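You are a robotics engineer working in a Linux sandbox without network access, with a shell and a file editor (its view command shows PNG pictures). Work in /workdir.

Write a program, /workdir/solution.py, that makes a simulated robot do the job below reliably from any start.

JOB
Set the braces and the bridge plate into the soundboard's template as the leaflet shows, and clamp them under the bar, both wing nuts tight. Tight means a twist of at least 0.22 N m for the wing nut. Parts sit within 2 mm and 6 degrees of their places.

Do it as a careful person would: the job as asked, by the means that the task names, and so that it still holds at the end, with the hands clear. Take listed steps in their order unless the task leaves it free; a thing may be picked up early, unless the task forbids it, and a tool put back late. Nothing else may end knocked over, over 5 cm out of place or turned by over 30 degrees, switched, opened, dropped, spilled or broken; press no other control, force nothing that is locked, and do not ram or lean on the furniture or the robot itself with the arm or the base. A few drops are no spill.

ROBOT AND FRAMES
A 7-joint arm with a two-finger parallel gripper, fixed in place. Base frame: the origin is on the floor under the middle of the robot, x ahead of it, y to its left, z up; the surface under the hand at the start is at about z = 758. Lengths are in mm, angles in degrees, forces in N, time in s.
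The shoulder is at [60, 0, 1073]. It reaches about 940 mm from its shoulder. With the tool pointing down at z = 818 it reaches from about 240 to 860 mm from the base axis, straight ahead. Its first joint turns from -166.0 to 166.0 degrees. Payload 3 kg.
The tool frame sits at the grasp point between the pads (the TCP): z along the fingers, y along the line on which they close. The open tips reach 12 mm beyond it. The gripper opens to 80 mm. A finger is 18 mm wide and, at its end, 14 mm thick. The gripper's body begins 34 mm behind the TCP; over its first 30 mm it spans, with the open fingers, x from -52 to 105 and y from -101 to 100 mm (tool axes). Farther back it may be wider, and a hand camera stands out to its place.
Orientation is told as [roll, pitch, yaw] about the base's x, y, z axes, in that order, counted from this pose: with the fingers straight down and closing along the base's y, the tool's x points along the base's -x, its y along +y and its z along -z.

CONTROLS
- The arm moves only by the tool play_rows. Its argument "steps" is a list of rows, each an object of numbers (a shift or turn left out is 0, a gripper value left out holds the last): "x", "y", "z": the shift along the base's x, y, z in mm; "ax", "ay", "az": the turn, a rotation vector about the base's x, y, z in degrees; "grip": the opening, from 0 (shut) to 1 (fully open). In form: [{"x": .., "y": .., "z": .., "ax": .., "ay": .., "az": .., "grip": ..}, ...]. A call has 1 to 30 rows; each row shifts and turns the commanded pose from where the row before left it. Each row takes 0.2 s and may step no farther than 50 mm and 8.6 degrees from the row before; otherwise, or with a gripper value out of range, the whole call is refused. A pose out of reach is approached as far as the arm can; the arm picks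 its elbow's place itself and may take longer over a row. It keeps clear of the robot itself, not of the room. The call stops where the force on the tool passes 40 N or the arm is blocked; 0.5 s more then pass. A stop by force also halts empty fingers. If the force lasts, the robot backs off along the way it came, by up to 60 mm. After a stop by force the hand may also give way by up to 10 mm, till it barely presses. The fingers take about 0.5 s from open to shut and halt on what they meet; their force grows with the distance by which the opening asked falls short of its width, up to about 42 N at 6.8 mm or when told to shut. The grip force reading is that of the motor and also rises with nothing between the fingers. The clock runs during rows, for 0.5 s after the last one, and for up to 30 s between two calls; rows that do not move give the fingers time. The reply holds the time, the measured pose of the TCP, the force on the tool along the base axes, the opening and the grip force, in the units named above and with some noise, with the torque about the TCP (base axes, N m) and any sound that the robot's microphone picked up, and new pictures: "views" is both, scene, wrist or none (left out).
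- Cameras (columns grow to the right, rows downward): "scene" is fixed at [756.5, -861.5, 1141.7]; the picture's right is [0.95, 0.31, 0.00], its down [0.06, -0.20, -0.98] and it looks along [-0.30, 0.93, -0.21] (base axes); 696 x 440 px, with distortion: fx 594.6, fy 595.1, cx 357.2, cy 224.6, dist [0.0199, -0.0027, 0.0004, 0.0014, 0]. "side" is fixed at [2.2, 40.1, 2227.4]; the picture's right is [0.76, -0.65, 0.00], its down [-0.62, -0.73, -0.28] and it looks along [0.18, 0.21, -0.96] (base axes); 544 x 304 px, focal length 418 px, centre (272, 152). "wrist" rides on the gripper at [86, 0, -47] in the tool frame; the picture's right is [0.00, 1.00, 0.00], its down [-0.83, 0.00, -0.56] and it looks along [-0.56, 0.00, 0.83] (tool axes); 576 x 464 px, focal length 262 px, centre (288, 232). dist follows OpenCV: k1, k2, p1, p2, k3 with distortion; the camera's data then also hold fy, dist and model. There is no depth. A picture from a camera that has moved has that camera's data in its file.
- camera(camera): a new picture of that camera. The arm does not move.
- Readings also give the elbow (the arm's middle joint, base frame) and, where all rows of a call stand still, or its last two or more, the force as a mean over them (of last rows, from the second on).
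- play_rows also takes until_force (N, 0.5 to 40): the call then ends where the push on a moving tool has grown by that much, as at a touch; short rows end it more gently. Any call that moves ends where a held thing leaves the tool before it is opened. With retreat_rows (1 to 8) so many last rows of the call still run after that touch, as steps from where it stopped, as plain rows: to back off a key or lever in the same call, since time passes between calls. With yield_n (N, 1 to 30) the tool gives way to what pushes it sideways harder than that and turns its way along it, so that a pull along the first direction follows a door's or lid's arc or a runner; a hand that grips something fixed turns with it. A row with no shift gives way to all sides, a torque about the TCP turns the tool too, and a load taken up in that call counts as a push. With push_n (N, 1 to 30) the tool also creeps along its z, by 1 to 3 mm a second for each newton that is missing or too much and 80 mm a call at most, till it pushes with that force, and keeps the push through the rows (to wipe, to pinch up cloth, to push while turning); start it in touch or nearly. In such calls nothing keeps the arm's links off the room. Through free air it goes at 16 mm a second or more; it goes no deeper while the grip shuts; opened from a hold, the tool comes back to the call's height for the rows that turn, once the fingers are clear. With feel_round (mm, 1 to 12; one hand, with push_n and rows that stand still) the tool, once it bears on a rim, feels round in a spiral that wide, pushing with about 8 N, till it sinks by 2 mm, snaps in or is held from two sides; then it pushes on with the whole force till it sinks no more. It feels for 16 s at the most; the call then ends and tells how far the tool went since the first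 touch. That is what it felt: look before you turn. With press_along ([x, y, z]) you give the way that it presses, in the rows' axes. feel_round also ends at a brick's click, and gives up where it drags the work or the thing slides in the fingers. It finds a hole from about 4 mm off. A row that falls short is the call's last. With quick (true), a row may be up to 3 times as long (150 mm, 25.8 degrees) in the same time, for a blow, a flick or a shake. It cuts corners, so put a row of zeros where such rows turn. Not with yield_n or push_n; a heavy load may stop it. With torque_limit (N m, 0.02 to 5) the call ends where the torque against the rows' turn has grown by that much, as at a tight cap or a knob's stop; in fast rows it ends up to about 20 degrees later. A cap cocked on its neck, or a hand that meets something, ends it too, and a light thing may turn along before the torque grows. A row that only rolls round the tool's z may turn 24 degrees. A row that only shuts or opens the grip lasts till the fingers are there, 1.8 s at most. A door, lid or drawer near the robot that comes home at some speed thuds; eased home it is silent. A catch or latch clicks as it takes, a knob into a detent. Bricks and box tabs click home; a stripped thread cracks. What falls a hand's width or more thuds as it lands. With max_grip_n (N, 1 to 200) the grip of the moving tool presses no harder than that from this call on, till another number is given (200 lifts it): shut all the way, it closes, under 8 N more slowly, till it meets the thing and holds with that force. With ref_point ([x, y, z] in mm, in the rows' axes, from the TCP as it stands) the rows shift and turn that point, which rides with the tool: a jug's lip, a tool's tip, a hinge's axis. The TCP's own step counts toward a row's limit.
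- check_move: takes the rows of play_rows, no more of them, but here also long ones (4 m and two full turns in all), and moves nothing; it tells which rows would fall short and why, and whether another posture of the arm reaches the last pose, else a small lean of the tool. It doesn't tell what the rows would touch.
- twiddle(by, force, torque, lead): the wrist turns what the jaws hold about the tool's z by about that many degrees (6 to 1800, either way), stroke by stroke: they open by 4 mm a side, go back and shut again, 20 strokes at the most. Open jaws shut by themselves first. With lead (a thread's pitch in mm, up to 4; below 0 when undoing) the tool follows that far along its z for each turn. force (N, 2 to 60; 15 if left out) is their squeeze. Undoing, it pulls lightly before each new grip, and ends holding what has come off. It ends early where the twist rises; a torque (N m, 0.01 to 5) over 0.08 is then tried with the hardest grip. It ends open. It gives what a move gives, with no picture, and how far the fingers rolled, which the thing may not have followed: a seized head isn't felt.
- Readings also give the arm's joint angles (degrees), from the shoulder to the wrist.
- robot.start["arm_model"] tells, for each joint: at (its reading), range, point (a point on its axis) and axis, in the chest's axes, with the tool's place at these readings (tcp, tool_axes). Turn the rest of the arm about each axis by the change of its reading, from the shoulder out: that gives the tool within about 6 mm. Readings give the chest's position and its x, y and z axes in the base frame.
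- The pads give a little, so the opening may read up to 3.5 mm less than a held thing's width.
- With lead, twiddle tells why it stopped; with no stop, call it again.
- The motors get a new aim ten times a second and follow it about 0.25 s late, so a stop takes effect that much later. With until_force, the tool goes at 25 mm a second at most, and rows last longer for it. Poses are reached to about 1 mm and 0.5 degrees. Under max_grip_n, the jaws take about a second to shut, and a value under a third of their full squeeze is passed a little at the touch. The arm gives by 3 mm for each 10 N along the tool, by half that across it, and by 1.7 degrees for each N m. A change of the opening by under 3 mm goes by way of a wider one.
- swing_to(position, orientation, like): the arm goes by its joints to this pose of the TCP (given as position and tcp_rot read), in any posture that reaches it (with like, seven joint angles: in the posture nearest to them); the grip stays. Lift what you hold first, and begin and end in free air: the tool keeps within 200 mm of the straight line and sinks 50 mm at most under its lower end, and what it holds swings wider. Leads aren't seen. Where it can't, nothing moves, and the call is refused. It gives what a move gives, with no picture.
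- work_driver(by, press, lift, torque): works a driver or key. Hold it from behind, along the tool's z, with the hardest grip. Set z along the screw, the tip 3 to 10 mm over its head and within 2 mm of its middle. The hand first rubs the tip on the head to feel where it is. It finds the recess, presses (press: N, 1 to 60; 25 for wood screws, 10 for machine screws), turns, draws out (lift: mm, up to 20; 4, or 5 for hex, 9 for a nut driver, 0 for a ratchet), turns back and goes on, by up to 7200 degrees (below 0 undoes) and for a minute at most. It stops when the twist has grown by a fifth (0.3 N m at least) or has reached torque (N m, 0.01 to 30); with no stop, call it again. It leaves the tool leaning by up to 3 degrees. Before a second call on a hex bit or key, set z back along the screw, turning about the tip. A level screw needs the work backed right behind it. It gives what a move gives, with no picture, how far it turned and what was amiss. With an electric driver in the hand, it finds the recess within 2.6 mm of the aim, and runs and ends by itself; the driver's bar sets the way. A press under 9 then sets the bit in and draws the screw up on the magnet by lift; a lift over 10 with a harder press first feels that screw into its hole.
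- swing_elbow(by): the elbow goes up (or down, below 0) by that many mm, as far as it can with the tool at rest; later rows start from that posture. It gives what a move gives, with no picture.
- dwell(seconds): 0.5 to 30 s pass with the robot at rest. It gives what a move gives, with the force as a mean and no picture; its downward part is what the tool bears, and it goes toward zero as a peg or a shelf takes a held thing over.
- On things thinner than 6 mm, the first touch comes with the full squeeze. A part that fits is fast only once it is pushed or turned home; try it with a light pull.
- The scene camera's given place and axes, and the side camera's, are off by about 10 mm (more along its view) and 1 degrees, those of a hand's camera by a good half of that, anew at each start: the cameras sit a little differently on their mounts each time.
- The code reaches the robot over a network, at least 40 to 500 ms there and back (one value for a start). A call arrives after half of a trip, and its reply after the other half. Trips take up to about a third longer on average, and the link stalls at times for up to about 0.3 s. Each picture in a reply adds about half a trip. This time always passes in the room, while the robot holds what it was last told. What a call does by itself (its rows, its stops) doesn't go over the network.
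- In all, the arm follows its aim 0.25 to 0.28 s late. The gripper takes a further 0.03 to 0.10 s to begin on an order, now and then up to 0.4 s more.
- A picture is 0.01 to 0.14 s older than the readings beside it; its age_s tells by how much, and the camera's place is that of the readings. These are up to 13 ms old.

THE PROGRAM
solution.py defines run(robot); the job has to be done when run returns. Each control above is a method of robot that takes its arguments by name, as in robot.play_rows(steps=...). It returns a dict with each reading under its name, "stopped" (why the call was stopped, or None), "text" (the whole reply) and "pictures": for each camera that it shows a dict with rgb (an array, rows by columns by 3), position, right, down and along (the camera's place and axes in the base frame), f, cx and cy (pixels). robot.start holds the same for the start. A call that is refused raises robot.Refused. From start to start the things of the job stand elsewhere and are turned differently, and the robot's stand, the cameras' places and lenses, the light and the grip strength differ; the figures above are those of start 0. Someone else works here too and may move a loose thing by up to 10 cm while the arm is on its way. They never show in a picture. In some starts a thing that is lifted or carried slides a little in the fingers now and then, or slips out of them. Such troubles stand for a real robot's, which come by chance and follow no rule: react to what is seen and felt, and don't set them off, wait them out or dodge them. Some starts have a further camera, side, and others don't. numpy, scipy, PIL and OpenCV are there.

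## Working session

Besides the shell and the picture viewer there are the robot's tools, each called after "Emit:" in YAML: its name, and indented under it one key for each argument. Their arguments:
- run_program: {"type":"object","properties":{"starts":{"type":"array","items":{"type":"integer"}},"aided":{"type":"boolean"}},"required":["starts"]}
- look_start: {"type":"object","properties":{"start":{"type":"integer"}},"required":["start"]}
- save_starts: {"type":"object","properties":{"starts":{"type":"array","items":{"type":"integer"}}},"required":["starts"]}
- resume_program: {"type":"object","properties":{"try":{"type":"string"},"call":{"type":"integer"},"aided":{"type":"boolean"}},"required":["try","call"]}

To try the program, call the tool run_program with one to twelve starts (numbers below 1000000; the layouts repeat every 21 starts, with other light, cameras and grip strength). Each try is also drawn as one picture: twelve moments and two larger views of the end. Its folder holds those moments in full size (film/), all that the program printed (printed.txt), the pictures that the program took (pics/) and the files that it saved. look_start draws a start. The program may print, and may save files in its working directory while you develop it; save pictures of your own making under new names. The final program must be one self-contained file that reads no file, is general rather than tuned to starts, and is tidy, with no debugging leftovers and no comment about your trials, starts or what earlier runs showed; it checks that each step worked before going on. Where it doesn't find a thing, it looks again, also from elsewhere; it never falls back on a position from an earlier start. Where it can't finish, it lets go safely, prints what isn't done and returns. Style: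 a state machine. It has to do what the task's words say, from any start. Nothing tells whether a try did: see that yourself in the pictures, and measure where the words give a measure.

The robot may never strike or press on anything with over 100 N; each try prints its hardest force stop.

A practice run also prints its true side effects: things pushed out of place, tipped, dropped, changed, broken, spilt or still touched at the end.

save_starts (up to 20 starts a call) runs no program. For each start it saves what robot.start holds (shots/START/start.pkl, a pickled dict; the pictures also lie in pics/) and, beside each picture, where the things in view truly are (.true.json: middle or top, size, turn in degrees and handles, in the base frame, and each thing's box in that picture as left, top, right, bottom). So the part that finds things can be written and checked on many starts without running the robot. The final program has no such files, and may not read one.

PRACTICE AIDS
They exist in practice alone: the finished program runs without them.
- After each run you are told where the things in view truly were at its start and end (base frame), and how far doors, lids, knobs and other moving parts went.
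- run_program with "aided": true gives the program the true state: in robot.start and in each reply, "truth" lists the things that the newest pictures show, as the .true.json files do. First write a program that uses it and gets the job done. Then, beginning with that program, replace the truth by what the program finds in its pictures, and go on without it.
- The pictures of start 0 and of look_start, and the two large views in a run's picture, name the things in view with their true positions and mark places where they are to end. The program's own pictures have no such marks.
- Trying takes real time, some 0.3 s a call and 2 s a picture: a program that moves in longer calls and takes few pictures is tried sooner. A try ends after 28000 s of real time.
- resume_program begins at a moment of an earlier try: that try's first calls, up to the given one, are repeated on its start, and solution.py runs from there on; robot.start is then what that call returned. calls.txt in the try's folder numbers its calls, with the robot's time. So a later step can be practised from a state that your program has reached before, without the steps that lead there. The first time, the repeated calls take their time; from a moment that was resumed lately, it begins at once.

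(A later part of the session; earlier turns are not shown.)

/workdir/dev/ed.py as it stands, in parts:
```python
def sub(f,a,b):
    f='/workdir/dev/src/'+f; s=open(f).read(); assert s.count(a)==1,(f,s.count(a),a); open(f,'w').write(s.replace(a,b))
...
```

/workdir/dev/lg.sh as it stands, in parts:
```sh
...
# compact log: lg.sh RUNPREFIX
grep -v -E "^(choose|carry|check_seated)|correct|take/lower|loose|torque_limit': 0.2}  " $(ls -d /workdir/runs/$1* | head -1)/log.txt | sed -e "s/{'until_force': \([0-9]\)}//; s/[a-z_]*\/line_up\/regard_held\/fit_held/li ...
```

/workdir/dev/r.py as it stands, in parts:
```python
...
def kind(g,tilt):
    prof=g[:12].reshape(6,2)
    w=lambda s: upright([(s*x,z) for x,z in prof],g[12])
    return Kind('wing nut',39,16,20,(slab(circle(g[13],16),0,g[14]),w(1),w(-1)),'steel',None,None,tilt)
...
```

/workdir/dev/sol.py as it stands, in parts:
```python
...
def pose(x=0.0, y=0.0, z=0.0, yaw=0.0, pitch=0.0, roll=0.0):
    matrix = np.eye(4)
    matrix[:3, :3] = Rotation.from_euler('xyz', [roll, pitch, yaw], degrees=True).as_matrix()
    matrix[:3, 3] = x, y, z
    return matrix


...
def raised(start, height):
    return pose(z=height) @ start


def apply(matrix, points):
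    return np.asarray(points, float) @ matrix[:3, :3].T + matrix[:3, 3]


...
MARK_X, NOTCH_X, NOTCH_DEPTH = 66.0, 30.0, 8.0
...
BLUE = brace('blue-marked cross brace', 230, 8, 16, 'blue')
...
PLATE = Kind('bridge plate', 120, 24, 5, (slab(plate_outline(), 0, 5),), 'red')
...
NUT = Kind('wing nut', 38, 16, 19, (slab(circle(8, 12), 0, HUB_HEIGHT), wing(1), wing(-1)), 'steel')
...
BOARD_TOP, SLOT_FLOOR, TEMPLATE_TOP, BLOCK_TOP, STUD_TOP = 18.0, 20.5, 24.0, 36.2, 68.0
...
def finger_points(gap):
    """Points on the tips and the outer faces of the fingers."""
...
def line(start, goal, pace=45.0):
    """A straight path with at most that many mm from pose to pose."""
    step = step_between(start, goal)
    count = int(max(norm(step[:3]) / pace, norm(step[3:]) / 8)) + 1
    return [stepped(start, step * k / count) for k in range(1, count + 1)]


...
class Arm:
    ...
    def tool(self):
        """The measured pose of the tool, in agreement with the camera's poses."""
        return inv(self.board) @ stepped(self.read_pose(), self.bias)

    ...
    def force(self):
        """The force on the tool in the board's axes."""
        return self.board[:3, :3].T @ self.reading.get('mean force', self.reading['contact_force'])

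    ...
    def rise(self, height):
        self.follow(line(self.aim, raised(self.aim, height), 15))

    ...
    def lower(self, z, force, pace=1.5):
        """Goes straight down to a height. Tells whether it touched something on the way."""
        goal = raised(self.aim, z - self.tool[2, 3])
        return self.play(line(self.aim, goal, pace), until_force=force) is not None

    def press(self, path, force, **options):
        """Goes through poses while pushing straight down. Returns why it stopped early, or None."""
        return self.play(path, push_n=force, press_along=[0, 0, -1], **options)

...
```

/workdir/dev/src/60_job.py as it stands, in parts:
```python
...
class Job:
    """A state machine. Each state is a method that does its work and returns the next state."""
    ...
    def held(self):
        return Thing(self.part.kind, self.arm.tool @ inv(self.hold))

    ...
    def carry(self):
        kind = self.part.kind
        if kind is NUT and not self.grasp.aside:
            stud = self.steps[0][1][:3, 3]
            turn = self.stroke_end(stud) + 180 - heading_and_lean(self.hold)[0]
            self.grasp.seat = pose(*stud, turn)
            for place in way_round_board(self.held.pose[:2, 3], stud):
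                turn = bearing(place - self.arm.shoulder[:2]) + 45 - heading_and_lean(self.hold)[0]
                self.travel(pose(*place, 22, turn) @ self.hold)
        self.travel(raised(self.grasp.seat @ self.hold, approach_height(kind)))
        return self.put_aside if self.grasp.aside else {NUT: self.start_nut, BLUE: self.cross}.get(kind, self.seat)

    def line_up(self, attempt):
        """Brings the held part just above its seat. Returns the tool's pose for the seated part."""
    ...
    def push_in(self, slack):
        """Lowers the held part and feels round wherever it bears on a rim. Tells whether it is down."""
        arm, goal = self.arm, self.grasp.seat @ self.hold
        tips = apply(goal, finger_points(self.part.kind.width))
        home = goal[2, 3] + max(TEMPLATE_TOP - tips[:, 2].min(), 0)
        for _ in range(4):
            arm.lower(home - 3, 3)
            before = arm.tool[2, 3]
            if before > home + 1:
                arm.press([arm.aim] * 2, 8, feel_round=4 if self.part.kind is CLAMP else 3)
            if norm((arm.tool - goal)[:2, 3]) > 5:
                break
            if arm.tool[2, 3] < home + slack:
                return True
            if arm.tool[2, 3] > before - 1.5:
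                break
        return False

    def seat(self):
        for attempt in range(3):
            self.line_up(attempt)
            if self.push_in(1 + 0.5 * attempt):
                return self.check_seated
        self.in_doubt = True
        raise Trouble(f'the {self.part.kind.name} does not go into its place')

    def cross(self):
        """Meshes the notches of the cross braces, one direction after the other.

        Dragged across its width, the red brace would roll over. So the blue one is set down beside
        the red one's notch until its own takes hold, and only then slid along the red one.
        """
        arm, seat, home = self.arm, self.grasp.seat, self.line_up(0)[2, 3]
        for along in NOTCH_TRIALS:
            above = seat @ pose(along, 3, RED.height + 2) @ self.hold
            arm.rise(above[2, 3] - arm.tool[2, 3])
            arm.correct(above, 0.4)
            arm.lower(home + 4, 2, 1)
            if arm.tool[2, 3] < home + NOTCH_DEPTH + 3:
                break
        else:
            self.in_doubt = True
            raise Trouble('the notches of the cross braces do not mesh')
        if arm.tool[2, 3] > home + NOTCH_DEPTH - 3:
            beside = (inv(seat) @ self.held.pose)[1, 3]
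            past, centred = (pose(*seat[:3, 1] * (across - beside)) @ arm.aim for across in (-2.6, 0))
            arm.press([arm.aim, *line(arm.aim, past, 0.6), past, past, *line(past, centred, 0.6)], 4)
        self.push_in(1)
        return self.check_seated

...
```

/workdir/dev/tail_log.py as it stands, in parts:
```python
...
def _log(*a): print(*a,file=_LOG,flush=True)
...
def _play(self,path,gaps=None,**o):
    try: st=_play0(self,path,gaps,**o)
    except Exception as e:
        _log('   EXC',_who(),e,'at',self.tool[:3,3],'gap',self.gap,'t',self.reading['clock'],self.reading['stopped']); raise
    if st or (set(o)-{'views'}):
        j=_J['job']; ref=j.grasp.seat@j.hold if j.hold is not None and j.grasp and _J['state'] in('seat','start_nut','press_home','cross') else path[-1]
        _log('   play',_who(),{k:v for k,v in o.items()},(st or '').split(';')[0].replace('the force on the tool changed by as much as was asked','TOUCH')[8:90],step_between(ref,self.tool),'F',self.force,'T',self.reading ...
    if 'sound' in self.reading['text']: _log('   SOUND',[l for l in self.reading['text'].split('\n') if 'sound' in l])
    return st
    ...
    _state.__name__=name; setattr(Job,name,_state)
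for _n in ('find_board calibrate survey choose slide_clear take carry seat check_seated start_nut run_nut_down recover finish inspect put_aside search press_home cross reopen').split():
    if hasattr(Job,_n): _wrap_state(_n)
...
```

```bash
cd /workdir && grep -H "40 N" runs/0[2-9]*/log.txt | cut -c1-260; for f in $(grep -l "40 N" runs/0[2-9]*/log.txt); do awk -v f=$f '/^[a-z_]+ /{s=$0} /40 N/{print f, s}' $f; done | cut -c1-110
```

```text
runs/020_start15/log.txt:   play take/set_gap {} in row 1: the force on the tool passed its limit at 40 N (the readings are from af [-0.44 -0.53  1.95 -0.13 -0.24 -0.1 ] F [ 0.85 -2.5   8.57] T [0.01, -0.02, -0.01] gap 2.0
runs/020_start15/log.txt:  TROUBLE the arm was stopped (stopped in row 1: the force on the tool passed its limit at 40 N (the readings are from after the stop); the commanded pose is now the measured one)
runs/020_start2/log.txt:   play seat/press {'push_n': 8, 'press_along': [0, 0, -1], 'feel_round': 3} in row 2: the force on the tool passed its limit at 40 N (the readings are from af [-0.18 -0.37  1.83  0.23  0.03  0.07] F [ 1.06 -1.36  4.92] T [0.01, 0.02, 0
runs/021_start5/log.txt:   play slide_clear/press {'push_n': 4, 'press_along': [0, 0, -1]} in row 8: the force on the tool passed its limit at 40 N (the readings are from af [ -8.05 -17.07   0.6    0.1   -0.    -0.  ] F [-0.1  0.2  0. ] T [0.01, -0.01, 0.01] g
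runs/022_start6/log.txt:   play stand_up/let_go/set_gap {} in row 1: the force on the tool passed its limit at 40 N (the readings are from af [-0.07 -2.62  0.3  -0.2   0.1  -0.1 ] F [-1.76 -4.19  5.84] T [-0.01, -0.01, 0.0] gap 17.8
runs/022_start6/log.txt:  TROUBLE the arm was stopped (stopped in row 1: the force on the tool passed its limit at 40 N (the readings are from after the stop); the commanded pose is now the measured one)
runs/040_start34/log.txt:   play seat/push_in/press {'push_n': 8, 'press_along': [0, 0, -1], 'feel_round': 3} in row 2: the force on the tool passed its limit at 40 N (the readings are from af [ 0.03 -0.03  1.1   0.23  0.04 -0.14] F [-0.78 -1.97  4.38] T [-0.0
runs/047_start34/log.txt:   play seat/push_in/press {'push_n': 8, 'press_along': [0, 0, -1], 'feel_round': 3} in row 2: the force on the tool passed its limit at 40 N (the readings are from af [ 0.01  0.37  1.6  -0.3  -0.08 -0.47] F [ 1.24 -0.83  7.56] T [0.02
runs/047_start34/log.txt:   play take/grip {'max_grip_n': 200} in row 1: the force on the tool passed its limit at 40 N (the readings are from af [ 3.16  1.49  4.75 -0.01 -0.06 -0.02] F [ 3.23 -1.12  5.72] T [-0.02, -0.01, -0.01] gap 0.2
runs/047_start34/log.txt:  TROUBLE the arm was stopped (stopped in row 1: the force on the tool passed its limit at 40 N (the readings are from after the stop); the commanded pose is now the measured one)
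runs/050_start38/log.txt:   play seat/push_in/press {'push_n': 8, 'press_along': [0, 0, -1], 'feel_round': 3} in row 2: the force on the tool passed its limit at 40 N (the readings are from af [-0.5  -0.22 -0.5   0.06 -0.04  0.14] F [ 1.39 -2.21  6.15] T [0.0,
runs/052_start222/log.txt:   play seat/push_in/press {'push_n': 8, 'press_along': [0, 0, -1], 'feel_round': 3} in row 2: the force on the tool passed its limit at 40 N (the readings are from af [ 0.13  0.13  2.2   0.09 -0.09 -0.17] F [ 0.05 -1.61  2.94] T [0.0
runs/052_start228/log.txt:   play seat/push_in/press {'push_n': 8, 'press_along': [0, 0, -1], 'feel_round': 3} in row 2: the force on the tool passed its limit at 40 N (the readings are from af [ 0.04  0.71 -1.06  0.02 -0.03  0.09] F [ 0.98 -0.31  6.54] T [0.0
runs/053_start231/log.txt:   play seat/push_in/press {'push_n': 8, 'press_along': [0, 0, -1], 'feel_round': 3} in row 2: the force on the tool passed its limit at 40 N (the readings are from af [-5.78 -3.55  2.7  -0.02 -0.04  0.51] F [-0.34  0.41  7.76] T [-0.
runs/053_start231/log.txt:   play seat/push_in/press {'push_n': 8, 'press_along': [0, 0, -1], 'feel_round': 3} in row 2: the force on the tool passed its limit at 40 N (the readings are from af [-4.65 -0.86  2.8  -0.02 -0.04  0.01] F [ 0.86 -0.83  8.22] T [-0.
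runs/053_start231/log.txt:   play seat/push_in/press {'push_n': 8, 'press_along': [0, 0, -1], 'feel_round': 3} in row 2: the force on the tool passed its limit at 40 N (the readings are from af [-0.73  1.18  2.77 -0.02  0.03  0.34] F [ 0.28 -1.52  8.13] T [0.0
runs/053_start241/log.txt:   play seat/push_in/lower {'until_force': 3} in row 6: the force on the tool passed its limit at 40 N (the readings are from af [ 0.23  0.25  2.7  -0.1   0.26  0.06] F [ 0.92 -0.64  0.1 ] T [-0.03, -0.06, 0.01] gap 22.9
runs/053_start244/log.txt:   play seat/push_in/press {'push_n': 8, 'press_along': [0, 0, -1], 'feel_round': 3} in row 2: the force on the tool passed its limit at 40 N (the readings are from af [ 0.09  0.07  1.5  -0.04  0.1   0.09] F [ 0.33 -2.44  5.54] T [-0.
runs/020_start15/log.txt take long tone bar t 993.5 pic 164
runs/020_start15/log.txt take long tone bar t 993.5 pic 164
runs/020_start2/log.txt seat bridge plate t 85.7 pic 15
runs/021_start5/log.txt slide_clear finger brace t 841.9 pic 93
runs/022_start6/log.txt stand_up finger brace t 454.8 pic 54
runs/022_start6/log.txt stand_up finger brace t 454.8 pic 54
runs/040_start34/log.txt seat bridge plate t 90.1 pic 14
runs/047_start34/log.txt seat bridge plate t 75.2 pic 14
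runs/047_start34/log.txt take flat neck graft t 2051.7 pic 202
runs/047_start34/log.txt take flat neck graft t 2051.7 pic 202
runs/050_start38/log.txt seat red-marked cross brace t 68.8 pic 14
runs/052_start222/log.txt seat bridge plate t 88.1 pic 14
runs/052_start228/log.txt seat long tone bar t 309.9 pic 31
runs/053_start231/log.txt seat bridge plate t 77.3 pic 15
runs/053_start231/log.txt seat bridge plate t 77.3 pic 15
runs/053_start231/log.txt seat bridge plate t 172.1 pic 25
runs/053_start241/log.txt seat bridge plate t 89.1 pic 14
runs/053_start244/log.txt seat bridge plate t 84.0 pic 14
```

```bash
cd /workdir && grep -v "^   fit\|correct" runs/040_start33/log.txt | sed -n 1,22p | cut -c1-230; cat dev/health.py
```

```text
find_board bridge plate t 0.0 pic 1
calibrate bridge plate t 0.0 pic 1
survey bridge plate t 22.4 pic 6
   loose [('wing n', 297, 132, 0, 90), ('flat n', 331, -115, 0, 73), ('finger', 283, -197, 0, -83), ('finger', 492, 57, 0, -5), ('blue-m', -323, 18, 0, 90), ('finger', 380, 103, 0, -41), ('wing n', 443, -186, 0, 134), ('wide s', -
choose bridge plate t 50.5 pic 13
   part [320.6   27.83  14.  ] 5 grasp (array([ 0. ,  0. , 14.2]), 180, array([0., 0.]), 36, np.float64(5.0)) slide False cpu 0
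take bridge plate t 50.5 pic 13
   play take/come_down/lower {'until_force': 5}  [-0.41 -0.03  0.25 -0.17 -0.1   0.33] F [ 0.64 -0.92 -0.2 ] T [0.03, -0.02, 0.03] gap 35.9
  TROUBLE the bridge plate is not between the fingers
recover bridge plate t 88.6 pic 14
survey bridge plate t 90.8 pic 14
   loose [('wing n', 297, 133, 0, 91), ('wing n', 443, -186, 0, 132), ('finger', 283, -197, 0, -83), ('flat n', 331, -115, 0, 73), ('wide s', -403, -137, 0, -49), ('blue-m', -323, 18, 0, 90), ('clamp ', 31, -192, 0, -2), ('finger'
choose bridge plate t 144.4 pic 25
   part [320.27  27.97  14.  ] 5 grasp (array([ 0. ,  0. , 14.2]), 180, array([0., 0.]), 36, np.float64(5.0)) slide False cpu 0
take bridge plate t 144.4 pic 25
   play take/come_down/lower {'until_force': 5}  [ 0.73  0.25  1.97 -0.3   0.16  0.3 ] F [ 0.78  0.49 -0.7 ] T [0.01, 0.0, -0.04] gap 36.0
  TROUBLE the bridge plate is not between the fingers
recover bridge plate t 173.1 pic 26
search bridge plate t 175.4 pic 26
   trace bridge plate from [320.27  27.97  14.  ] to [320.27  27.97  14.  ] 5 -> [320.5   27.77  13.33] [0.29 0.09 4.97]  0.9 pics [26, 27, 28]
choose bridge plate t 186.2 pic 29
   part [320.5   27.77  13.33] 5 grasp (array([ 0. ,  0. , 14.2]), 180, array([0., 0.]), 36, np.float64(5.0)) slide False cpu 0
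import sys,glob,re,ast,numpy as np
num=lambda s:[float(x) for x in re.findall(r'-?\d+\.?\d*(?:e-?\d+)?',s)]
for d in sorted(sum((glob.glob(f'/workdir/runs/{p}*') for p in sys.argv[1:]),[])):
    L=open(d+'/log.txt').read().split('\n'); J=open(d+'/joints.txt').read().split('\n')[:-1]
    js=np.array([num(l[l.index('['):l.index(']')]) for l in J])
    states=[l.split()[0] for l in L if l and l[0]!=' ']
    odd={s:states.count(s) for s in('slide_clear','put_aside','search','survey','press_home','inspect','recover','find_board') if states.count(s)>(s in('survey','inspect','find_board'))}
    cs=[(num(l[l.index('['):l.index(']')]),float(l[l.index(']')+1:].split()[0]),l.split()[2]) for l in L if 'fit check_seated' in l or 'fit inspect' in l]
    hv=[(float(l[l.index(']')+1:].split()[0]),l.split()[2]) for l in L if '/hover' in l]
    feels=[];cur=None
    for l in L:
        if l.startswith('seat '): cur=[l.split()[1],0]; feels.append(cur)
        if 'feel_round' in l and cur and 'seat' in l: cur[1]+=1
    print(d.split('/')[-1],odd,'short',sum('row' in l for l in J),'|j3|',abs(js[:,2]).max(),'j7',js[:,6].min(),js[:,6].max(),'j6',js[:,5].min())
    print('   seated: min support',min((c[1],c[2]) for c in cs) if cs else None,'max off',max((max(map(abs,c[0][:3])),c[2]) for c in cs) if cs else None,'hover',min(hv),'feels',[f for f in feels if f[1]>1])
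    for l in L:
        if 'TROUBLE' in l or 'SOUND' in l or 'passed' in l or ' trace' in l: print('  ',re.sub(' +',' ',l)[:170])
```

```bash
cd /workdir && cp -r dev/src dev/src_ctx11 && cat dev/ed.py && python3 - <<'E'
import sys; sys.path.insert(0,'dev')
from ed import *
sub('60_job.py','''        return self.put_aside if self.grasp.aside else {NUT: self.start_nut, BLUE: self.cross}.get(kind, self.seat)
''','''        if self.grasp.aside:
            return self.put_aside
        return {PLATE: self.ease_in, BLUE: self.cross, NUT: self.start_nut}.get(kind, self.seat)
''')
sub('60_job.py','''    def cross(self):
''','''    def ease_in(self):
        """Leads the plate round a small spiral under a light push.

        It is so thin that the fingertips meet the template before its sinking can be felt.
        """
        arm, goal = self.arm, self.line_up(0)
        arm.lower(goal[2, 3] - 2, 2, 1)
        middle = raised(goal, arm.aim[2, 3] - goal[2, 3])
        spiral = [apply(pose(yaw=900 * share), (1.8 * share, 0, 0)) for share in np.linspace(0, 1, 27) ** 0.6]
        arm.press([*(pose(*point) @ middle for point in spiral), middle, middle], 4)
        return self.check_seated

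    def cross(self):
''')
E
sed -i "s/'press_home','cross')/'press_home','cross','ease_in')/; s/search press_home cross reopen/search press_home cross reopen ease_in/" dev/tail_log.py
cat > dev/tail_x16.py <<'E'

_rng=np.random.default_rng(); _N=[0]
_cs16=Job.check_seated
def check_seated(self):
    arm=self.arm; goal=self.grasp.seat@self.hold
    _N[0]+=1; z=round(arm.tool[2,3]-goal[2,3],1)
    if _N[0]>=10:
        _log('RESULT',z,'last'); _cs16(self); return self.finish
    self.setbacks=self.rounds=0
    mid=arm.aim; out=[]
    for d in ((2.5,0),(-2.5,0)):
        arm.press(line(arm.aim,pose(*d)@mid,0.8)+[pose(*d)@mid]*2,3); out.append(round(arm.force[0],1))
    arm.press(line(arm.aim,mid,0.8),3)
    _log('RESULT',z,'then',round(arm.tool[2,3]-goal[2,3],1),out,'bias',_J.get('e'))
    arm.rise(20)
    e=np.r_[_rng.normal(size=2)*0.4]; self.hold=pose(*(e-_J.get('e',0)))@self.hold; _J['e']=e
    return self.ease_in
Job.check_seated=check_seated
E
python3 dev/build.py log x16
```

```text
def sub(f,a,b):
    f='/workdir/dev/src/'+f; s=open(f).read(); assert s.count(a)==1,(f,s.count(a),a); open(f,'w').write(s.replace(a,b))
def between(f,a,z,b):
    """replace from the start of a up to (not including) z"""
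    f='/workdir/dev/src/'+f; s=open(f).read(); i=s.index(a); j=s.index(z,i+1) if z else len(s); open(f,'w').write(s[:i]+b+s[j:])
```

Emit:
run_program:
  starts: [231,241,237,244]

```text
start 231: the program ran to its end; ended at 239 s after 124 calls; force stops 1, the hardest at 40 N; side effects: none; picture: runs/054_start231/film.png
truly, at the start (base frame, mm): red-marked cross brace middle [50.0, 692.0, 748.0], turned 46.0 degrees; blue-marked cross brace middle [96.0, 667.0, 748.0], turned 44.0 degrees; wide shoulder brace middle [-124.0, 664.0, 748.0], turned 97.0 degrees; long tone bar middle [70.0, 820.0, 748.0], turned 24.0 degrees; short tone bar middle [456.0, 236.0, 748.0], turned 22.0 degrees; finger brace middle [688.0, 307.0, 746.0], turned -51.0 degrees; finger brace middle [491.0, 25.0, 746.0], turned 92.0 degrees; finger brace middle [309.0, 169.0, 746.0], turned -50.0 degrees; finger brace middle [472.0, 167.0, 746.0], turned 54.0 degrees; flat neck graft middle [647.0, 97.0, 744.0], turned -51.0 degrees; bridge plate middle [565.0, 300.0, 756.0], turned 66.0 degrees; clamp bar middle [80.0, 389.0, 749.0], turned -49.0 degrees; wing nut middle [434.0, 92.0, 750.0], turned 133.0 degrees; wing nut middle [668.0, 483.0, 750.0], turned 128.0 degrees; bridge plate rest middle [565.0, 300.0, 747.0], turned -24.0 degrees; tone knob middle [590.0, -60.0, 749.0], turned -45.0 degrees
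truly, at the end (base frame, mm): red-marked cross brace middle [50.0, 692.0, 748.0], turned 46.0 degrees; blue-marked cross brace middle [96.0, 667.0, 748.0], turned 44.0 degrees; wide shoulder brace middle [-124.0, 664.0, 748.0], turned 97.0 degrees; long tone bar middle [70.0, 820.0, 748.0], turned 24.0 degrees; short tone bar middle [456.0, 236.0, 748.0], turned 22.0 degrees; finger brace middle [688.0, 307.0, 746.0], turned -51.0 degrees; finger brace middle [491.0, 25.0, 746.0], turned 92.0 degrees; finger brace middle [309.0, 169.0, 746.0], turned -50.0 degrees; finger brace middle [472.0, 167.0, 746.0], turned 54.0 degrees; flat neck graft middle [647.0, 97.0, 744.0], turned -51.0 degrees; bridge plate middle [252.0, 490.0, 763.0], turned -45.0 degrees; clamp bar middle [80.0, 389.0, 749.0], turned -49.0 degrees; wing nut middle [434.0, 92.0, 750.0], turned 133.0 degrees; wing nut middle [668.0, 483.0, 750.0], turned 128.0 degrees; leaflet middle [466.0, 706.0, 873.0], turned -37.0 degrees
Not done: bridge plate, red-marked cross brace, blue-marked cross brace, long tone bar, short tone bar, finger brace, finger brace, finger brace, finger brace, flat neck graft, wide shoulder brace, clamp bar, wing nut, wing nut

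start 241: the program ran to its end; ended at 268 s after 125 calls; force stops 0; side effects: none; picture: runs/054_start241/film.png
truly, at the start (base frame, mm): red-marked cross brace middle [219.0, 539.0, 748.0], turned 42.0 degrees; blue-marked cross brace middle [115.0, 646.0, 748.0], turned 42.0 degrees; wide shoulder brace middle [217.0, 650.0, 748.0], turned 68.0 degrees; long tone bar middle [63.0, 720.0, 748.0], turned 176.0 degrees; short tone bar middle [853.0, 304.0, 748.0], turned 159.0 degrees; finger brace middle [530.0, 113.0, 746.0], turned -26.0 degrees; finger brace middle [818.0, 250.0, 746.0], turned 124.0 degrees; finger brace middle [631.0, 69.0, 746.0], turned 46.0 degrees; finger brace middle [683.0, 134.0, 746.0], turned 2.0 degrees; flat neck graft middle [729.0, -34.0, 744.0], turned 158.0 degrees; bridge plate middle [692.0, 208.0, 756.0], turned 52.0 degrees; clamp bar middle [319.0, 235.0, 749.0], turned -44.0 degrees; wing nut middle [570.0, 63.0, 750.0], turned -43.0 degrees; wing nut middle [619.0, 167.0, 750.0], turned 41.0 degrees
truly, at the end (base frame, mm): red-marked cross brace middle [219.0, 539.0, 748.0], turned 42.0 degrees; blue-marked cross brace middle [115.0, 646.0, 748.0], turned 42.0 degrees; wide shoulder brace middle [217.0, 650.0, 748.0], turned 68.0 degrees; long tone bar middle [63.0, 720.0, 748.0], turned 176.0 degrees; short tone bar middle [853.0, 304.0, 748.0], turned 159.0 degrees; finger brace middle [530.0, 113.0, 746.0], turned -26.0 degrees; finger brace middle [818.0, 250.0, 746.0], turned 124.0 degrees; finger brace middle [631.0, 69.0, 746.0], turned 46.0 degrees; finger brace middle [683.0, 134.0, 746.0], turned 2.0 degrees; flat neck graft middle [729.0, -34.0, 744.0], turned 158.0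 degrees; bridge plate middle [394.0, 420.0, 763.0], turned -45.0 degrees; clamp bar middle [319.0, 235.0, 749.0], turned -44.0 degrees; wing nut middle [570.0, 63.0, 750.0], turned -43.0 degrees; wing nut middle [619.0, 167.0, 750.0], turned 41.0 degrees; leaflet middle [626.0, 572.0, 873.0], turned -44.0 degrees
Not done: bridge plate, red-marked cross brace, blue-marked cross brace, long tone bar, short tone bar, finger brace, finger brace, finger brace, finger brace, flat neck graft, wide shoulder brace, clamp bar, wing nut, wing nut

start 237: the program ran to its end; ended at 250 s after 125 calls; force stops 2, the hardest at 40 N; side effects: none; picture: runs/054_start237/film.png
truly, at the start (base frame, mm): red-marked cross brace middle [670.0, -154.0, 748.0], turned -43.0 degrees; blue-marked cross brace middle [682.0, -102.0, 748.0], turned 137.0 degrees; wide shoulder brace middle [734.0, -107.0, 748.0], turned -47.0 degrees; long tone bar middle [717.0, 30.0, 748.0], turned -178.0 degrees; short tone bar middle [126.0, -457.0, 748.0], turned -90.0 degrees; finger brace middle [254.0, -277.0, 746.0], turned -74.0 degrees; finger brace middle [160.0, -372.0, 746.0], turned 91.0 degrees; finger brace middle [138.0, -559.0, 746.0], turned -153.0 degrees; finger brace middle [1.0, -626.0, 746.0], turned -90.0 degrees; flat neck graft middle [181.0, -627.0, 744.0], turned -160.0 degrees; bridge plate middle [297.0, -708.0, 756.0], turned -19.0 degrees; clamp bar middle [430.0, -106.0, 749.0], turned 40.0 degrees; wing nut middle [286.0, -572.0, 750.0], turned 61.0 degrees; wing nut middle [233.0, -670.0, 750.0], turned -171.0 degrees
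truly, at the end (base frame, mm): red-marked cross brace middle [670.0, -154.0, 748.0], turned -43.0 degrees; blue-marked cross brace middle [682.0, -102.0, 748.0], turned 137.0 degrees; wide shoulder brace middle [734.0, -107.0, 748.0], turned -47.0 degrees; long tone bar middle [717.0, 30.0, 748.0], turned -178.0 degrees; short tone bar middle [126.0, -457.0, 748.0], turned -90.0 degrees; finger brace middle [254.0, -277.0, 746.0], turned -74.0 degrees; finger brace middle [160.0, -372.0, 746.0], turned 91.0 degrees; finger brace middle [138.0, -559.0, 746.0], turned -153.0 degrees; finger brace middle [1.0, -626.0, 746.0], turned -90.0 degrees; flat neck graft middle [181.0, -627.0, 744.0], turned -160.0 degrees; bridge plate middle [490.0, -324.0, 763.0], turned -135.0 degrees; clamp bar middle [430.0, -106.0, 749.0], turned 40.0 degrees; wing nut middle [286.0, -572.0, 750.0], turned 61.0 degrees; wing nut middle [233.0, -670.0, 750.0], turned -171.0 degrees; leaflet middle [698.0, -495.0, 873.0], turned -134.0 degrees
Not done: bridge plate, red-marked cross brace, blue-marked cross brace, long tone bar, short tone bar, finger brace, finger brace, finger brace, finger brace, flat neck graft, wide shoulder brace, clamp bar, wing nut, wing nut

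start 244: the program ran to its end; ended at 254 s after 125 calls; force stops 0; side effects: none; picture: runs/054_start244/film.png
truly, at the start (base frame, mm): red-marked cross brace middle [236.0, 618.0, 748.0], turned 43.0 degrees; blue-marked cross brace middle [195.0, 649.0, 748.0], turned 45.0 degrees; wide shoulder brace middle [138.0, 672.0, 748.0], turned 47.0 degrees; long tone bar middle [85.0, 780.0, 748.0], turned -169.0 degrees; short tone bar middle [562.0, 44.0, 748.0], turned 126.0 degrees; finger brace middle [621.0, 271.0, 746.0], turned -75.0 degrees; finger brace middle [787.0, 417.0, 746.0], turned -116.0 degrees; finger brace middle [793.0, 162.0, 746.0], turned 109.0 degrees; finger brace middle [633.0, 170.0, 746.0], turned -51.0 degrees; flat neck graft middle [631.0, 81.0, 744.0], turned 170.0 degrees; bridge plate middle [691.0, 290.0, 756.0], turned 51.0 degrees; clamp bar middle [287.0, 345.0, 749.0], turned -45.0 degrees; wing nut middle [739.0, 96.0, 750.0], turned -55.0 degrees; wing nut middle [479.0, 142.0, 750.0], turned 65.0 degrees
truly, at the end (base frame, mm): red-marked cross brace middle [236.0, 618.0, 748.0], turned 43.0 degrees; blue-marked cross brace middle [195.0, 649.0, 748.0], turned 45.0 degrees; wide shoulder brace middle [138.0, 672.0, 748.0], turned 47.0 degrees; long tone bar middle [85.0, 780.0, 748.0], turned -169.0 degrees; short tone bar middle [562.0, 44.0, 748.0], turned 126.0 degrees; finger brace middle [621.0, 271.0, 746.0], turned -75.0 degrees; finger brace middle [787.0, 417.0, 746.0], turned -116.0 degrees; finger brace middle [793.0, 162.0, 746.0], turned 109.0 degrees; finger brace middle [633.0, 170.0, 746.0], turned -51.0 degrees; flat neck graft middle [631.0, 81.0, 744.0], turned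 170.0 degrees; bridge plate middle [394.0, 491.0, 763.0], turned -45.0 degrees; clamp bar middle [287.0, 345.0, 749.0], turned -45.0 degrees; wing nut middle [739.0, 96.0, 750.0], turned -55.0 degrees; wing nut middle [479.0, 142.0, 750.0], turned 65.0 degrees; leaflet middle [620.0, 674.0, 873.0], turned -48.0 degrees
Not done: bridge plate, red-marked cross brace, blue-marked cross brace, long tone bar, short tone bar, finger brace, finger brace, finger brace, finger brace, flat neck graft, wide shoulder brace, clamp bar, wing nut, wing nut
```

```bash
cd /workdir && for d in runs/054*; do echo == $d; grep -E "take/grip|RESULT|ease_in/lower|ease_in/press|shows_seated|40 N" $d/log.txt | sed -e "s/{[^}]*}//" -e 's/play //' -e 's/in row [0-9]*: //' -e 's/the force on the tool passed its limit at 40 N (the readings are from af/STOP40/' -e 's/ T \[.*//' | awk '/ease_in\/lower/{split($0,a,"[][]"); printf "%s%s | ", (/STOP40/?"STOP40 ":""), a[2]; next} /ease_in\/press/{split($0,a,"[][]"); split(a[4],f," "); printf "%s%s | ",(/STOP40/?"STOP40 ":""), substr(a[2],1,17); next} {print}' | sed -E 's/^(STOP40 )?(.{17}).{10,22}\|/\1\2 |/' | cut -c1-150; done
```

```text
== runs/054_start231
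   take/grip   [-0.37  0.37  0.02 -0.09 -0.13  0.06] F [-0.15 -0.11  0.13]
 0.34 -0.72  3.4  |  0.27  1.33  2.8  | RESULT 2.8 then 2.7 [np.float64(-3.7), np.float64(2.8)] bias None
 0.39 -0.42  3.3  |  0.39 -0.14  2.7  | RESULT 2.7 then 2.7 [np.float64(-3.3), np.float64(2.4)] bias [ 0.44 -0.33]
 0.64 -0.29  3.4  |  0.71  1.19  2.7  | RESULT 2.7 then 2.8 [np.float64(-1.6), np.float64(4.3)] bias [ 0.29 -0.73]
-0.45  0.78  3.5  |  0.26  1.06  2.7  | RESULT 2.7 then 2.8 [np.float64(-2.3), np.float64(3.2)] bias [-0.55 -0.13]
 0.22  0.99  2.7  |  0.08  1.55  2.7  | RESULT 2.7 then 2.7 [np.float64(-1.2), np.float64(2.3)] bias [0.22 0.04]
 0.24  0.38  2.9  | 0.24 1.08 2.8  0. | RESULT 2.8 then 2.7 [np.float64(-2.6), np.float64(2.9)] bias [0.04 0.02]
 0.13 -1.01  3.5  | 0.41 0.54 2.5  0. | RESULT 2.5 then 2.8 [np.float64(-2.9), np.float64(2.4)] bias [-0.78 -0.15]
-0.75  0.87  2.7  | -0.89  1.02  2.7  | RESULT 2.7 then 2.7 [np.float64(-3.8), np.float64(2.0)] bias [0.54 0.87]
-0.43  1.03  3.4  | -0.07  0.26  2.8  | RESULT 2.8 then 2.9 [np.float64(-4.2), np.float64(2.0)] bias [0.27 0.27]
-0.11 -0.2   3.3  | STOP40  0.31  0.36  2.8  | RESULT 2.8 last
   fit check_seated/check_seated/shows_seated bridge plate [ 0.31 -0.06  0.06  0.36 -0.12  0.23] 0.93 pics [15, 16]
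== runs/054_start237
   take/grip   [ 0.2  -0.01  0.72  0.    0.14  0.26] F [ 0.06  0.28 -0.07]
 0.22  0.48  3.4  | -0.34  1.04  1.8  | RESULT 1.8 then 1.9 [np.float64(-3.7), np.float64(2.2)] bias None
0.43 0.04 3.3  0. |  0.15  0.89  2.   | RESULT 2.0 then 1.9 [np.float64(-2.5), np.float64(2.3)] bias [-0.58 -0.49]
-0.04  0.37  2.1  | -0.33  1.37  1.8  | RESULT 1.8 then 1.9 [np.float64(-2.3), np.float64(3.5)] bias [ 0.04 -0.16]
-0.22 -0.36  1.9  | -0.65  0.77  1.7  | RESULT 1.7 then 1.9 [np.float64(-3.9), np.float64(0.9)] bias [-0.69  0.59]
 0.25 -0.37  3.5  | STOP40  0.04 -0.3   2.   | RESULT 2.0 then 2.0 [np.float64(-4.4), np.float64(0.8)] bias [-0.14  0.4 ]
-0.48  0.69  3.5  | -0.34  0.69  1.9  | RESULT 1.9 then 1.7 [np.float64(-3.6), np.float64(2.2)] bias [-0.08 -0.14]
-0.27 -0.35  2.   | -0.19  0.72  1.9  | RESULT 1.9 then 1.9 [np.float64(-4.3), np.float64(2.6)] bias [ 0.59 -0.08]
 0.53  0.51  3.3  | -0.46  1.22  1.9  | RESULT 1.9 then 2.1 [np.float64(-3.4), np.float64(2.4)] bias [0.17 0.12]
-0.12 -0.36  1.7  | -0.19  0.84  1.8  | RESULT 1.8 then 1.8 [np.float64(-5.4), np.float64(1.1)] bias [0.01 0.06]
 0.05 -0.35  1.9  | -0.09  0.5   2.1  | RESULT 2.1 last
   fit check_seated/check_seated/shows_seated bridge plate [-0.78  0.2  -0.45  0.29  0.05  0.35] 0.93 pics [14, 15]
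== runs/054_start241
   take/grip   [-0.11  0.27  0.07  0.08  0.1   0.3 ] F [-0.25  0.04  0.08]
-0.    1.03  3.3  | -0.21  0.82  1.6  | RESULT 1.6 then 1.5 [np.float64(-2.5), np.float64(2.3)] bias None
-0.07  0.39  3.   | -0.35  0.24  1.6  | RESULT 1.6 then 1.6 [np.float64(-4.8), np.float64(1.8)] bias [0.14 0.42]
-0.46  0.28  3.2  |  0.46  0.21  1.4  | RESULT 1.4 then 1.7 [np.float64(-3.1), np.float64(1.4)] bias [ 0.38 -0.24]
 0.38  0.08  1.9  | -0.19  0.93  1.6  | RESULT 1.6 then 1.8 [np.float64(-3.5), np.float64(2.8)] bias [0.46 0.05]
 0.07  0.27  3.1  | -0.14  0.63  1.5  | RESULT 1.5 then 1.8 [np.float64(-3.4), np.float64(1.1)] bias [-0.33  0.35]
 0.4  -0.19  1.7  |  0.32  1.3   1.7  | RESULT 1.7 then 1.6 [np.float64(-2.6), np.float64(3.3)] bias [ 0.34 -0.4 ]
-0.58 -0.42  1.6  | -0.73  1.42  1.5  | RESULT 1.5 then 1.6 [np.float64(-4.4), np.float64(1.8)] bias [0.32 0.51]
-0.51 -0.12  2.9  | -0.3   0.51  1.7  | RESULT 1.7 then 1.8 [np.float64(-2.9), np.float64(1.9)] bias [0.19 0.3 ]
 0.05  0.2   3.2  | -0.44  0.41  1.6  | RESULT 1.6 then 1.7 [np.float64(-5.1), np.float64(-0.2)] bias [-0.55  0.65]
 0.46 -0.1   2.3  | -0.32  0.25  1.8  | RESULT 1.8 last
   fit check_seated/check_seated/shows_seated bridge plate [-0.4  -0.01 -0.27  0.02 -0.23  0.01] 0.93 pics [14, 15]
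== runs/054_start244
   take/grip   [ 0.14  0.07 -0.26 -0.16 -0.33  0.2 ] F [-0.07 -0.16  0.13]
-0.01 -0.4   1.8  | -0.3   1.02  1.7  | RESULT 1.7 then 2.0 [np.float64(-3.5), np.float64(1.9)] bias None
 0.49 -0.33  1.9  | -0.08  0.66  1.7  | RESULT 1.7 then 1.7 [np.float64(-3.7), np.float64(2.8)] bias [ 0.06 -0.08]
 0.46  0.56  1.8  | -0.11  1.13  1.6  | RESULT 1.6 then 1.7 [np.float64(-2.2), np.float64(2.8)] bias [ 0.75 -0.12]
-0.03 -0.5   3.8  |  0.46  0.14  1.6  | RESULT 1.6 then 1.6 [np.float64(-1.4), np.float64(2.4)] bias [-0.52 -0.69]
 0.3   1.18  1.9  | -0.2   0.55  1.6  | RESULT 1.6 then 1.8 [np.float64(-2.5), np.float64(4.0)] bias [ 1.08 -0.1 ]
-0.3   0.8   3.7  | -0.02  0.51  1.7  | RESULT 1.7 then 1.7 [np.float64(-2.4), np.float64(1.1)] bias [0.2 0. ]
-0.07 -0.41  1.6  | -0.77  0.16  1.8  | RESULT 1.8 then 1.5 [np.float64(-3.4), np.float64(1.7)] bias [-0.57  0.19]
 0.12 -0.17  2.9  |  0.05 -0.1   1.8  | RESULT 1.8 then 1.8 [np.float64(-5.5), np.float64(-1.7)] bias [-0.05  0.57]
 0.19 -0.01  2.8  | -0.16  0.76  1.7  | RESULT 1.7 then 1.8 [np.float64(-1.6), np.float64(4.3)] bias [ 0.1  -0.21]
 0.24  0.06  2.9  | -0.32  0.35  1.8  | RESULT 1.8 last
   fit check_seated/check_seated/shows_seated bridge plate [-0.95 -0.27 -0.74 -0.6   0.06  0.09] 0.93 pics [14, 15]
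```

```bash
cd /workdir && python3 - <<'E'
import sys; sys.path.insert(0,'dev')
from ed import *
sub('60_job.py','''        tips = apply(goal, finger_points(self.part.kind.width))
        home = goal[2, 3] + max(TEMPLATE_TOP - tips[:, 2].min(), 0)
''','''        home = goal[2, 3]
''')
E
awk '/^cross/{p=1} /^take long/{p=0} p' runs/053_start230/log.txt | sed -e "s/{[^}]*}//" -e 's/play //' -e 's/in row [0-9]*: //' -e 's/it sank and bears again, or is held from two sides/SANK/' -e 's/ T \[.*//' | cut -c1-170 | head -50; python3 dev/health.py 053 | grep -v "to \[.* 170 " | cut -c1-200
```

```text
cross blue-marked cross brace t 198.6 pic 25
   cross/line_up/correct   [-0.81 -0.24 19.91 -0.1  -0.25  0.16] F [-0.42 -0.14 -0.4 ]
   cross/correct   [ 3.36  1.96 17.51  0.11  0.24 -0.36] F [ 0.57 -0.14 -0.8 ]
   cross/correct   [ 2.3   1.61 18.71 -0.1  -0.25  0.16] F [ 0.21  0.64 -0.1 ]
   cross/lower  TOUCH [ 1.52  2.66  6.51 -0.1  -0.25  0.16] F [-0.28  0.42  0.9 ]
   cross/press   [-1.02 -0.03  2.71  0.11 -0.04  0.26] F [ 1.27 -0.42  3.3 ]
   cross/push_in/lower  TOUCH [-1.09 -0.1   2.71  0.11 -0.04  0.26] F [0.56 1.27 0.8 ]
   cross/push_in/press  SANK [-0.1  -1.51  2.81  0.11 -0.04  0.46] F [ 1.58 -1.52  7.23]
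check_seated blue-marked cross brace t 216.5 pic 25
   fit check_seated/shows_seated blue-marked  [ 0.84 -1.82  3.47 -6.82  0.1   0.69] 0.76 pics [25, 26]
search blue-marked cross brace t 225.8 pic 27
   trace blue-marked  from [-3.21 19.78 23.31] to [-3.21 19.78 23.31] -45 -> [-7.9  24.94 32.75] [ -1.19  -6.69 -44.35]  0.26 pics [27, 28, 29]
   fit search blue-marked  [ 0.72 -1.66  3.47 -6.31  0.07  0.67] 0.9 pics [27, 28, 29]
choose blue-marked cross brace t 235.4 pic 30
   part [-3.82 19.53 23.97] -44 grasp (array([10.  ,  0.  , 17.26]), 180, array([0., 0.]), 22, np.float64(0.0)) slide False cpu 0
take blue-marked cross brace t 235.4 pic 30
   fit take/hover blue-marked  [ 0.06 -0.01  0.   -0.   -0.    0.01] 0.62 pics [30]
   take/come_down/come_near/correct   [-1.14 -0.27  0.18  0.17 -0.06 -0.15] F [ 0.49  0.07 -0.4 ]
   take/come_down/lower   [-1.    0.58  0.71  0.02 -0.06 -0.15] F [-0.99  0.28  0.2 ]
   take/come_down/correct   [ 0.13  0.16 -0.46  0.1   0.01  0.35] F [-1.21  1.2  -0.6 ]
   take/grip   [ 0.06  0.23 -0.36 -0.26  0.22  0.35] F [-0.25 -0.11  0.26]
press_home blue-marked cross brace t 254.8 pic 31
   press_home   [ 0.37 -0.89  3.4  -0.18  0.3   0.53] F [ 0.43 -0.42 -0.9 ]
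   press_home/push_in/lower  TOUCH [ 0.94  0.24  2.7  -0.25  0.23  0.43] F [ 1.34  1.35 -0.1 ]
   press_home/push_in/press   [ 0.8  -0.18 -0.3  -0.04  0.02  0.33] F [0.45 0.14 7.24]
check_seated blue-marked cross brace t 274.3 pic 31
   fit check_seated/shows_seated blue-marked  [ 0.42 -0.21 -0.04 -0.69  0.02  0.23] 0.91 pics [31, 32]
choose blue-marked cross brace t 283.7 pic 33
choose long tone bar t 283.7 pic 33
inspect long tone bar t 283.7 pic 33
   fit inspect/shows_seated bridge plate [ 0.15  0.51  0.24  0.07 -0.37  0.18] 0.96 pics [33, 34, 35, 36]
   fit inspect/shows_seated red-marked c [ 0.19 -0.32 -0.14  0.24  0.05 -0.01] 0.9 pics [33, 34, 35, 36]
   fit inspect/shows_seated blue-marked  [ 0.62 -0.17 -0.32 -0.55 -0.03  0.25] 0.95 pics [33, 34, 35, 36]
choose long tone bar t 298.7 pic 37
   part [-249.67  -70.81    0.  ] -88 grasp (array([ 0. ,  0. , 17.7]), 0, array([0., 0.]), 14, np.float64(6.0)) slide False cpu 0
053_start226 {'slide_clear': 2, 'search': 2, 'survey': 2, 'recover': 1} short 0 |j3| 45.0 j7 -146.6 77.3 j6 -1.8
   seated: min support (0.62, 'clamp') max off (0.8, 'long') hover (0.38, 'long') feels []
    trace long tone ba from [-477.76 61.82 0. ] to [-465.05 53.85 -0. ] 58 -> [-463.77 53.55 -0.77] [ 0.72 0.01 57.93] 0.92 pics [23, 24, 25]
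    TROUBLE the finger brace is not between the fingers
    trace finger brace from [244.64 -0.58 0. ] to [255.92 -10.46 -0. ] -54 -> [254.6 -8.57 -0.59] [ -0.14 -0.47 -54.16] 0.94 pics [54, 55, 56]
053_start230 {'slide_clear': 3, 'search': 5, 'press_home': 1, 'inspect': 2, 'recover': 2} short 0 |j3| 41.7 j7 -144.6 73.1 j6 11.2
   seated: min support (0.61, 'clamp') max off (3.47, 'blue-marked') hover (0.0, 'wing') feels []
    TROUBLE the part has left the hand
    trace bridge plate from [26.74 22.72 90.5 ] to [-46.75 1.04 27.2 ] -90 -> [-47.5 -0.03 20.6 ] [ 0.38 -0.37 -89.87] 0.95 pics [14, 15, 16]
    trace blue-marked from [-276.99 -12.63 0. ] to [-283.24 -26.27 0. ] 91 -> [-282.88 -23.66 -0.69] [ 0.24 0.02 91.05] 0.74 pics [21, 22, 23]
    trace blue-marked from [-3.21 19.78 23.31] to [-3.21 19.78 23.31] -45 -> [-7.9 24.94 32.75] [ -1.19 -6.69 -44.35] 0.26 pics [27, 28, 29]
    trace short tone b from [306.64 116.83 0. ] to [310.9 102.45 -0. ] 17 -> [310.88 100.97 -0.33] [-0.16 0.02 16.18] 0.94 pics [41, 42, 43]
    TROUBLE the wing nut is not where it was
    trace wing nut from [248.72 -94.56 0. ] to [248.72 -94.56 0. ] 61 -> [ 285.78 -135.22 0.23] [ 0.61 -0.8 65.53] 0.73 pics [74, 75, 76]
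053_start231 {'slide_clear': 1, 'search': 2, 'inspect': 2} short 0 |j3| 36.3 j7 -137.5 73.2 j6 -5.0
   seated: min support (0.06, 'bridge') max off (3.73, 'bridge') hover (0.61, 'clamp') feels [['bridge', 3], ['bridge', 2]]
    play seat/push_in/press {'push_n': 8, 'press_along': [0, 0, -1], 'feel_round': 3} in row 2: the force on the tool passed its limit at 40 N (the readings are from af [-5.
    play seat/push_in/press {'push_n': 8, 'press_along': [0, 0, -1], 'feel_round': 3} in row 2: the force on the tool passed its limit at 40 N (the readings are from af [-4.
    trace bridge plate from [-52.64 -0.87 23.3 ] to [-52.64 -0.87 23.3 ] -90 -> [-53.03 -0.83 22.78] [-12.01 -0.15 -90.13] 0.94 pics [17, 18, 19]
    trace bridge plate from [-53.03 -0.83 22.78] to [-67.51 -0.8 22.73] -90 -> [-64.9 1.04 24.17] [ -0.66 -0.07 -90.67] 0.95 pics [21, 22, 23]
    play seat/push_in/press {'push_n': 8, 'press_along': [0, 0, -1], 'feel_round': 3} in row 2: the force on the tool passed its limit at 40 N (the readings are from af [-0.
053_start236 {'search': 1, 'recover': 1} short 0 |j3| 162.8 j7 -150.9 68.7 j6 -0.5
   seated: min support (0.62, 'clamp') max off (1.16, 'short') hover (0.0, 'wing') feels []
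    TROUBLE the wing nut is not where it was
    trace wing nut from [ 402.3 -217.47 0. ] to [ 402.3 -217.47 0. ] 28 -> [ 447.52 -175.07 -0.19] [ 0.77 -0.77 6. ] 0.73 pics [54, 55, 56]
053_start237 {'search': 1, 'inspect': 2} short 0 |j3| 32.4 j7 -136.0 61.0 j6 -0.7
   seated: min support (0.62, 'clamp') max off (2.1, 'bridge') hover (0.2, 'clamp') feels []
    trace bridge plate from [-47.05 -1.33 23.49] to [-47.05 -1.33 23.49] -90 -> [-47.46 -2.01 22.56] [ 2. -1.84 -90.12] 0.89 pics [16, 17, 18]
053_start239 {} short 0 |j3| 39.9 j7 -139.6 70.5 j6 2.5
   seated: min support (0.6, 'clamp') max off (1.17, 'clamp') hover (0.2, 'clamp') feels []
053_start240 {'slide_clear': 1, 'search': 2} short 0 |j3| 37.0 j7 -152.1 60.4 j6 -4.0
   seated: min support (0.6, 'clamp') max off (1.46, 'clamp') hover (0.35, 'clamp') feels []
    trace finger brace from [-2.43 64.54 20.3 ] to [-2.43 64.54 20.3 ] 45 -> [-1.85 64.97 19.76] [ 0.61 0.57 44.99] 0.92 pics [34, 35, 36]
    trace finger brace from [238.48 40.1 0. ] to [248.91 50.88 0. ] 72 -> [248.04 52.7 -0.56] [ -0.51 0.01 -108.62] 0.77 pics [41, 42, 43]
053_start241 {} short 0 |j3| 32.9 j7 -138.3 55.2 j6 -0.4
   seated: min support (0.64, 'finger') max off (0.98, 'flat') hover (0.52, 'wide') feels []
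    play seat/push_in/lower {'until_force': 3} in row 6: the force on the tool passed its limit at 40 N (the readings are from af [ 0.23 0.25 2.7 -0.1 0.26 0.06] F [ 0.92 -0
053_start244 {} short 0 |j3| 41.5 j7 -138.2 56.8 j6 -5.3
   seated: min support (0.65, 'clamp') max off (1.52, 'clamp') hover (0.32, 'wide') feels []
    play seat/push_in/press {'push_n': 8, 'press_along': [0, 0, -1], 'feel_round': 3} in row 2: the force on the tool passed its limit at 40 N (the readings are from af [ 0.
```

```bash
cd /workdir && python3 - <<'E'
import sys; sys.path.insert(0,'dev')
from ed import *
sub('60_job.py','''        if arm.tool[2, 3] > home + NOTCH_DEPTH - 3:
            beside = (inv(seat) @ self.held.pose)[1, 3]
            past, centred = (pose(*seat[:3, 1] * (across - beside)) @ arm.aim for across in (-2.6, 0))
''','''        for sweep in (-2.6, 2):
            if arm.tool[2, 3] < home + 1.5:
                break
            beside = (inv(seat) @ self.held.pose)[1, 3]
            past, centred = (pose(*seat[:3, 1] * (across - beside)) @ arm.aim for across in (sweep, 0))
''')
E
grep -B22 -A8 "not between" runs/053_start226/log.txt | sed -e "s/{[^}]*}//" -e 's/play //' -e 's/in row [0-9]*: //' -e 's/ T \[[^]]*\]//' | cut -c1-210
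```

```text
choose short tone bar t 327.8 pic 32
choose finger brace t 327.8 pic 32
   part [390.86 -66.79   0.  ] 12 grasp (array([ 0. ,  0. , 17.7]), 0, array([0., 0.]), 19, np.float64(0.5)) slide False cpu 1
take finger brace t 327.8 pic 32
   fit take/hover finger brace [-0.43  0.26  0.    0.    0.   -0.08] 0.87 pics [32]
   take/come_down/come_near/correct   [ 0.24 -0.25  0.29 -0.13 -0.2  -0.08] F [-0.64 -0.49 -0.4 ] gap 19.0
   take/come_down/lower   [-0.04 -0.11 -0.23 -0.13 -0.2  -0.08] F [-0.   -0.28 -0.6 ] gap 19.0
   take/grip   [ 0.66 -0.11  0.07  0.15 -0.04  0.22] F [-0.27 -0.16  0.11] gap 6.1
carry finger brace t 343.9 pic 33
seat finger brace t 350.7 pic 33
   seat/push_in/lower  TOUCH [ 0.02  0.02  3.8   0.07  0.02 -0.04] F [ 0.07 -0.21  0.4 ] gap 6.1
   seat/push_in/press  it sank and bears again, or is held from two sides [-0.9  -1.18 -0.2   0.57  0.51 -0.04] F [-1.41 -0.91  7.41] gap 6.1
check_seated finger brace t 361.2 pic 33
   fit check_seated/shows_seated finger brace [-0.18 -0.45 -0.08  0.7  -0.34  0.29] 0.89 pics [33, 34]
choose finger brace t 376.8 pic 35
choose finger brace t 376.8 pic 35
   part [493.02 -91.2    0.  ] -78 grasp (array([ 0. ,  0. , 17.7]), 180, array([0., 0.]), 19, np.float64(0.5)) slide False cpu 0
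take finger brace t 376.8 pic 35
   fit take/hover finger brace [ 0.18  0.12  0.    0.    0.   -0.31] 0.83 pics [35]
   take/come_down/come_near/correct   [ 0.2  -0.11 -0.69  0.1   0.29 -0.03] F [-0.14 -0.14 -0.9 ] gap 19.3
   take/come_down/lower   [ 0.06  0.03 -1.08  0.    0.27 -0.03] F [-0.99 -0.28  0.5 ] gap 19.3
   take/grip   [ 0.2   0.03 -0.88  0.1   0.29 -0.03] F [-0.06  0.08 -0.11] gap 0.0
  TROUBLE the finger brace is not between the fingers
recover finger brace t 392.6 pic 36
survey finger brace t 394.9 pic 36
   loose [('wing n', 492, 59, 0, 120), ('wing n', 418, 133, 0, 36), ('flat n', 312, -141, 0, -24), ('finger', 245, -1, 0, -54), ('wide s', -367, 139, 0, 89), ('finger', 468, -152, 0, -76), ('clamp ', 3, -204, 0
choose finger brace t 442.5 pic 47
   part [ 468.02 -152.5     0.  ] -76 grasp (array([ 0. ,  0. , 17.7]), 180, array([0., 0.]), 19, np.float64(0.5)) slide False cpu 0
take finger brace t 442.5 pic 47
   fit take/hover finger brace [-0.02  0.29  0.    0.    0.    0.35] 0.87 pics [47]
   take/come_down/come_near/correct   [ 0.33  0.01 -0.63  0.24 -0.17 -0.25] F [-0.14  0.14  0.6 ] gap 18.9
```

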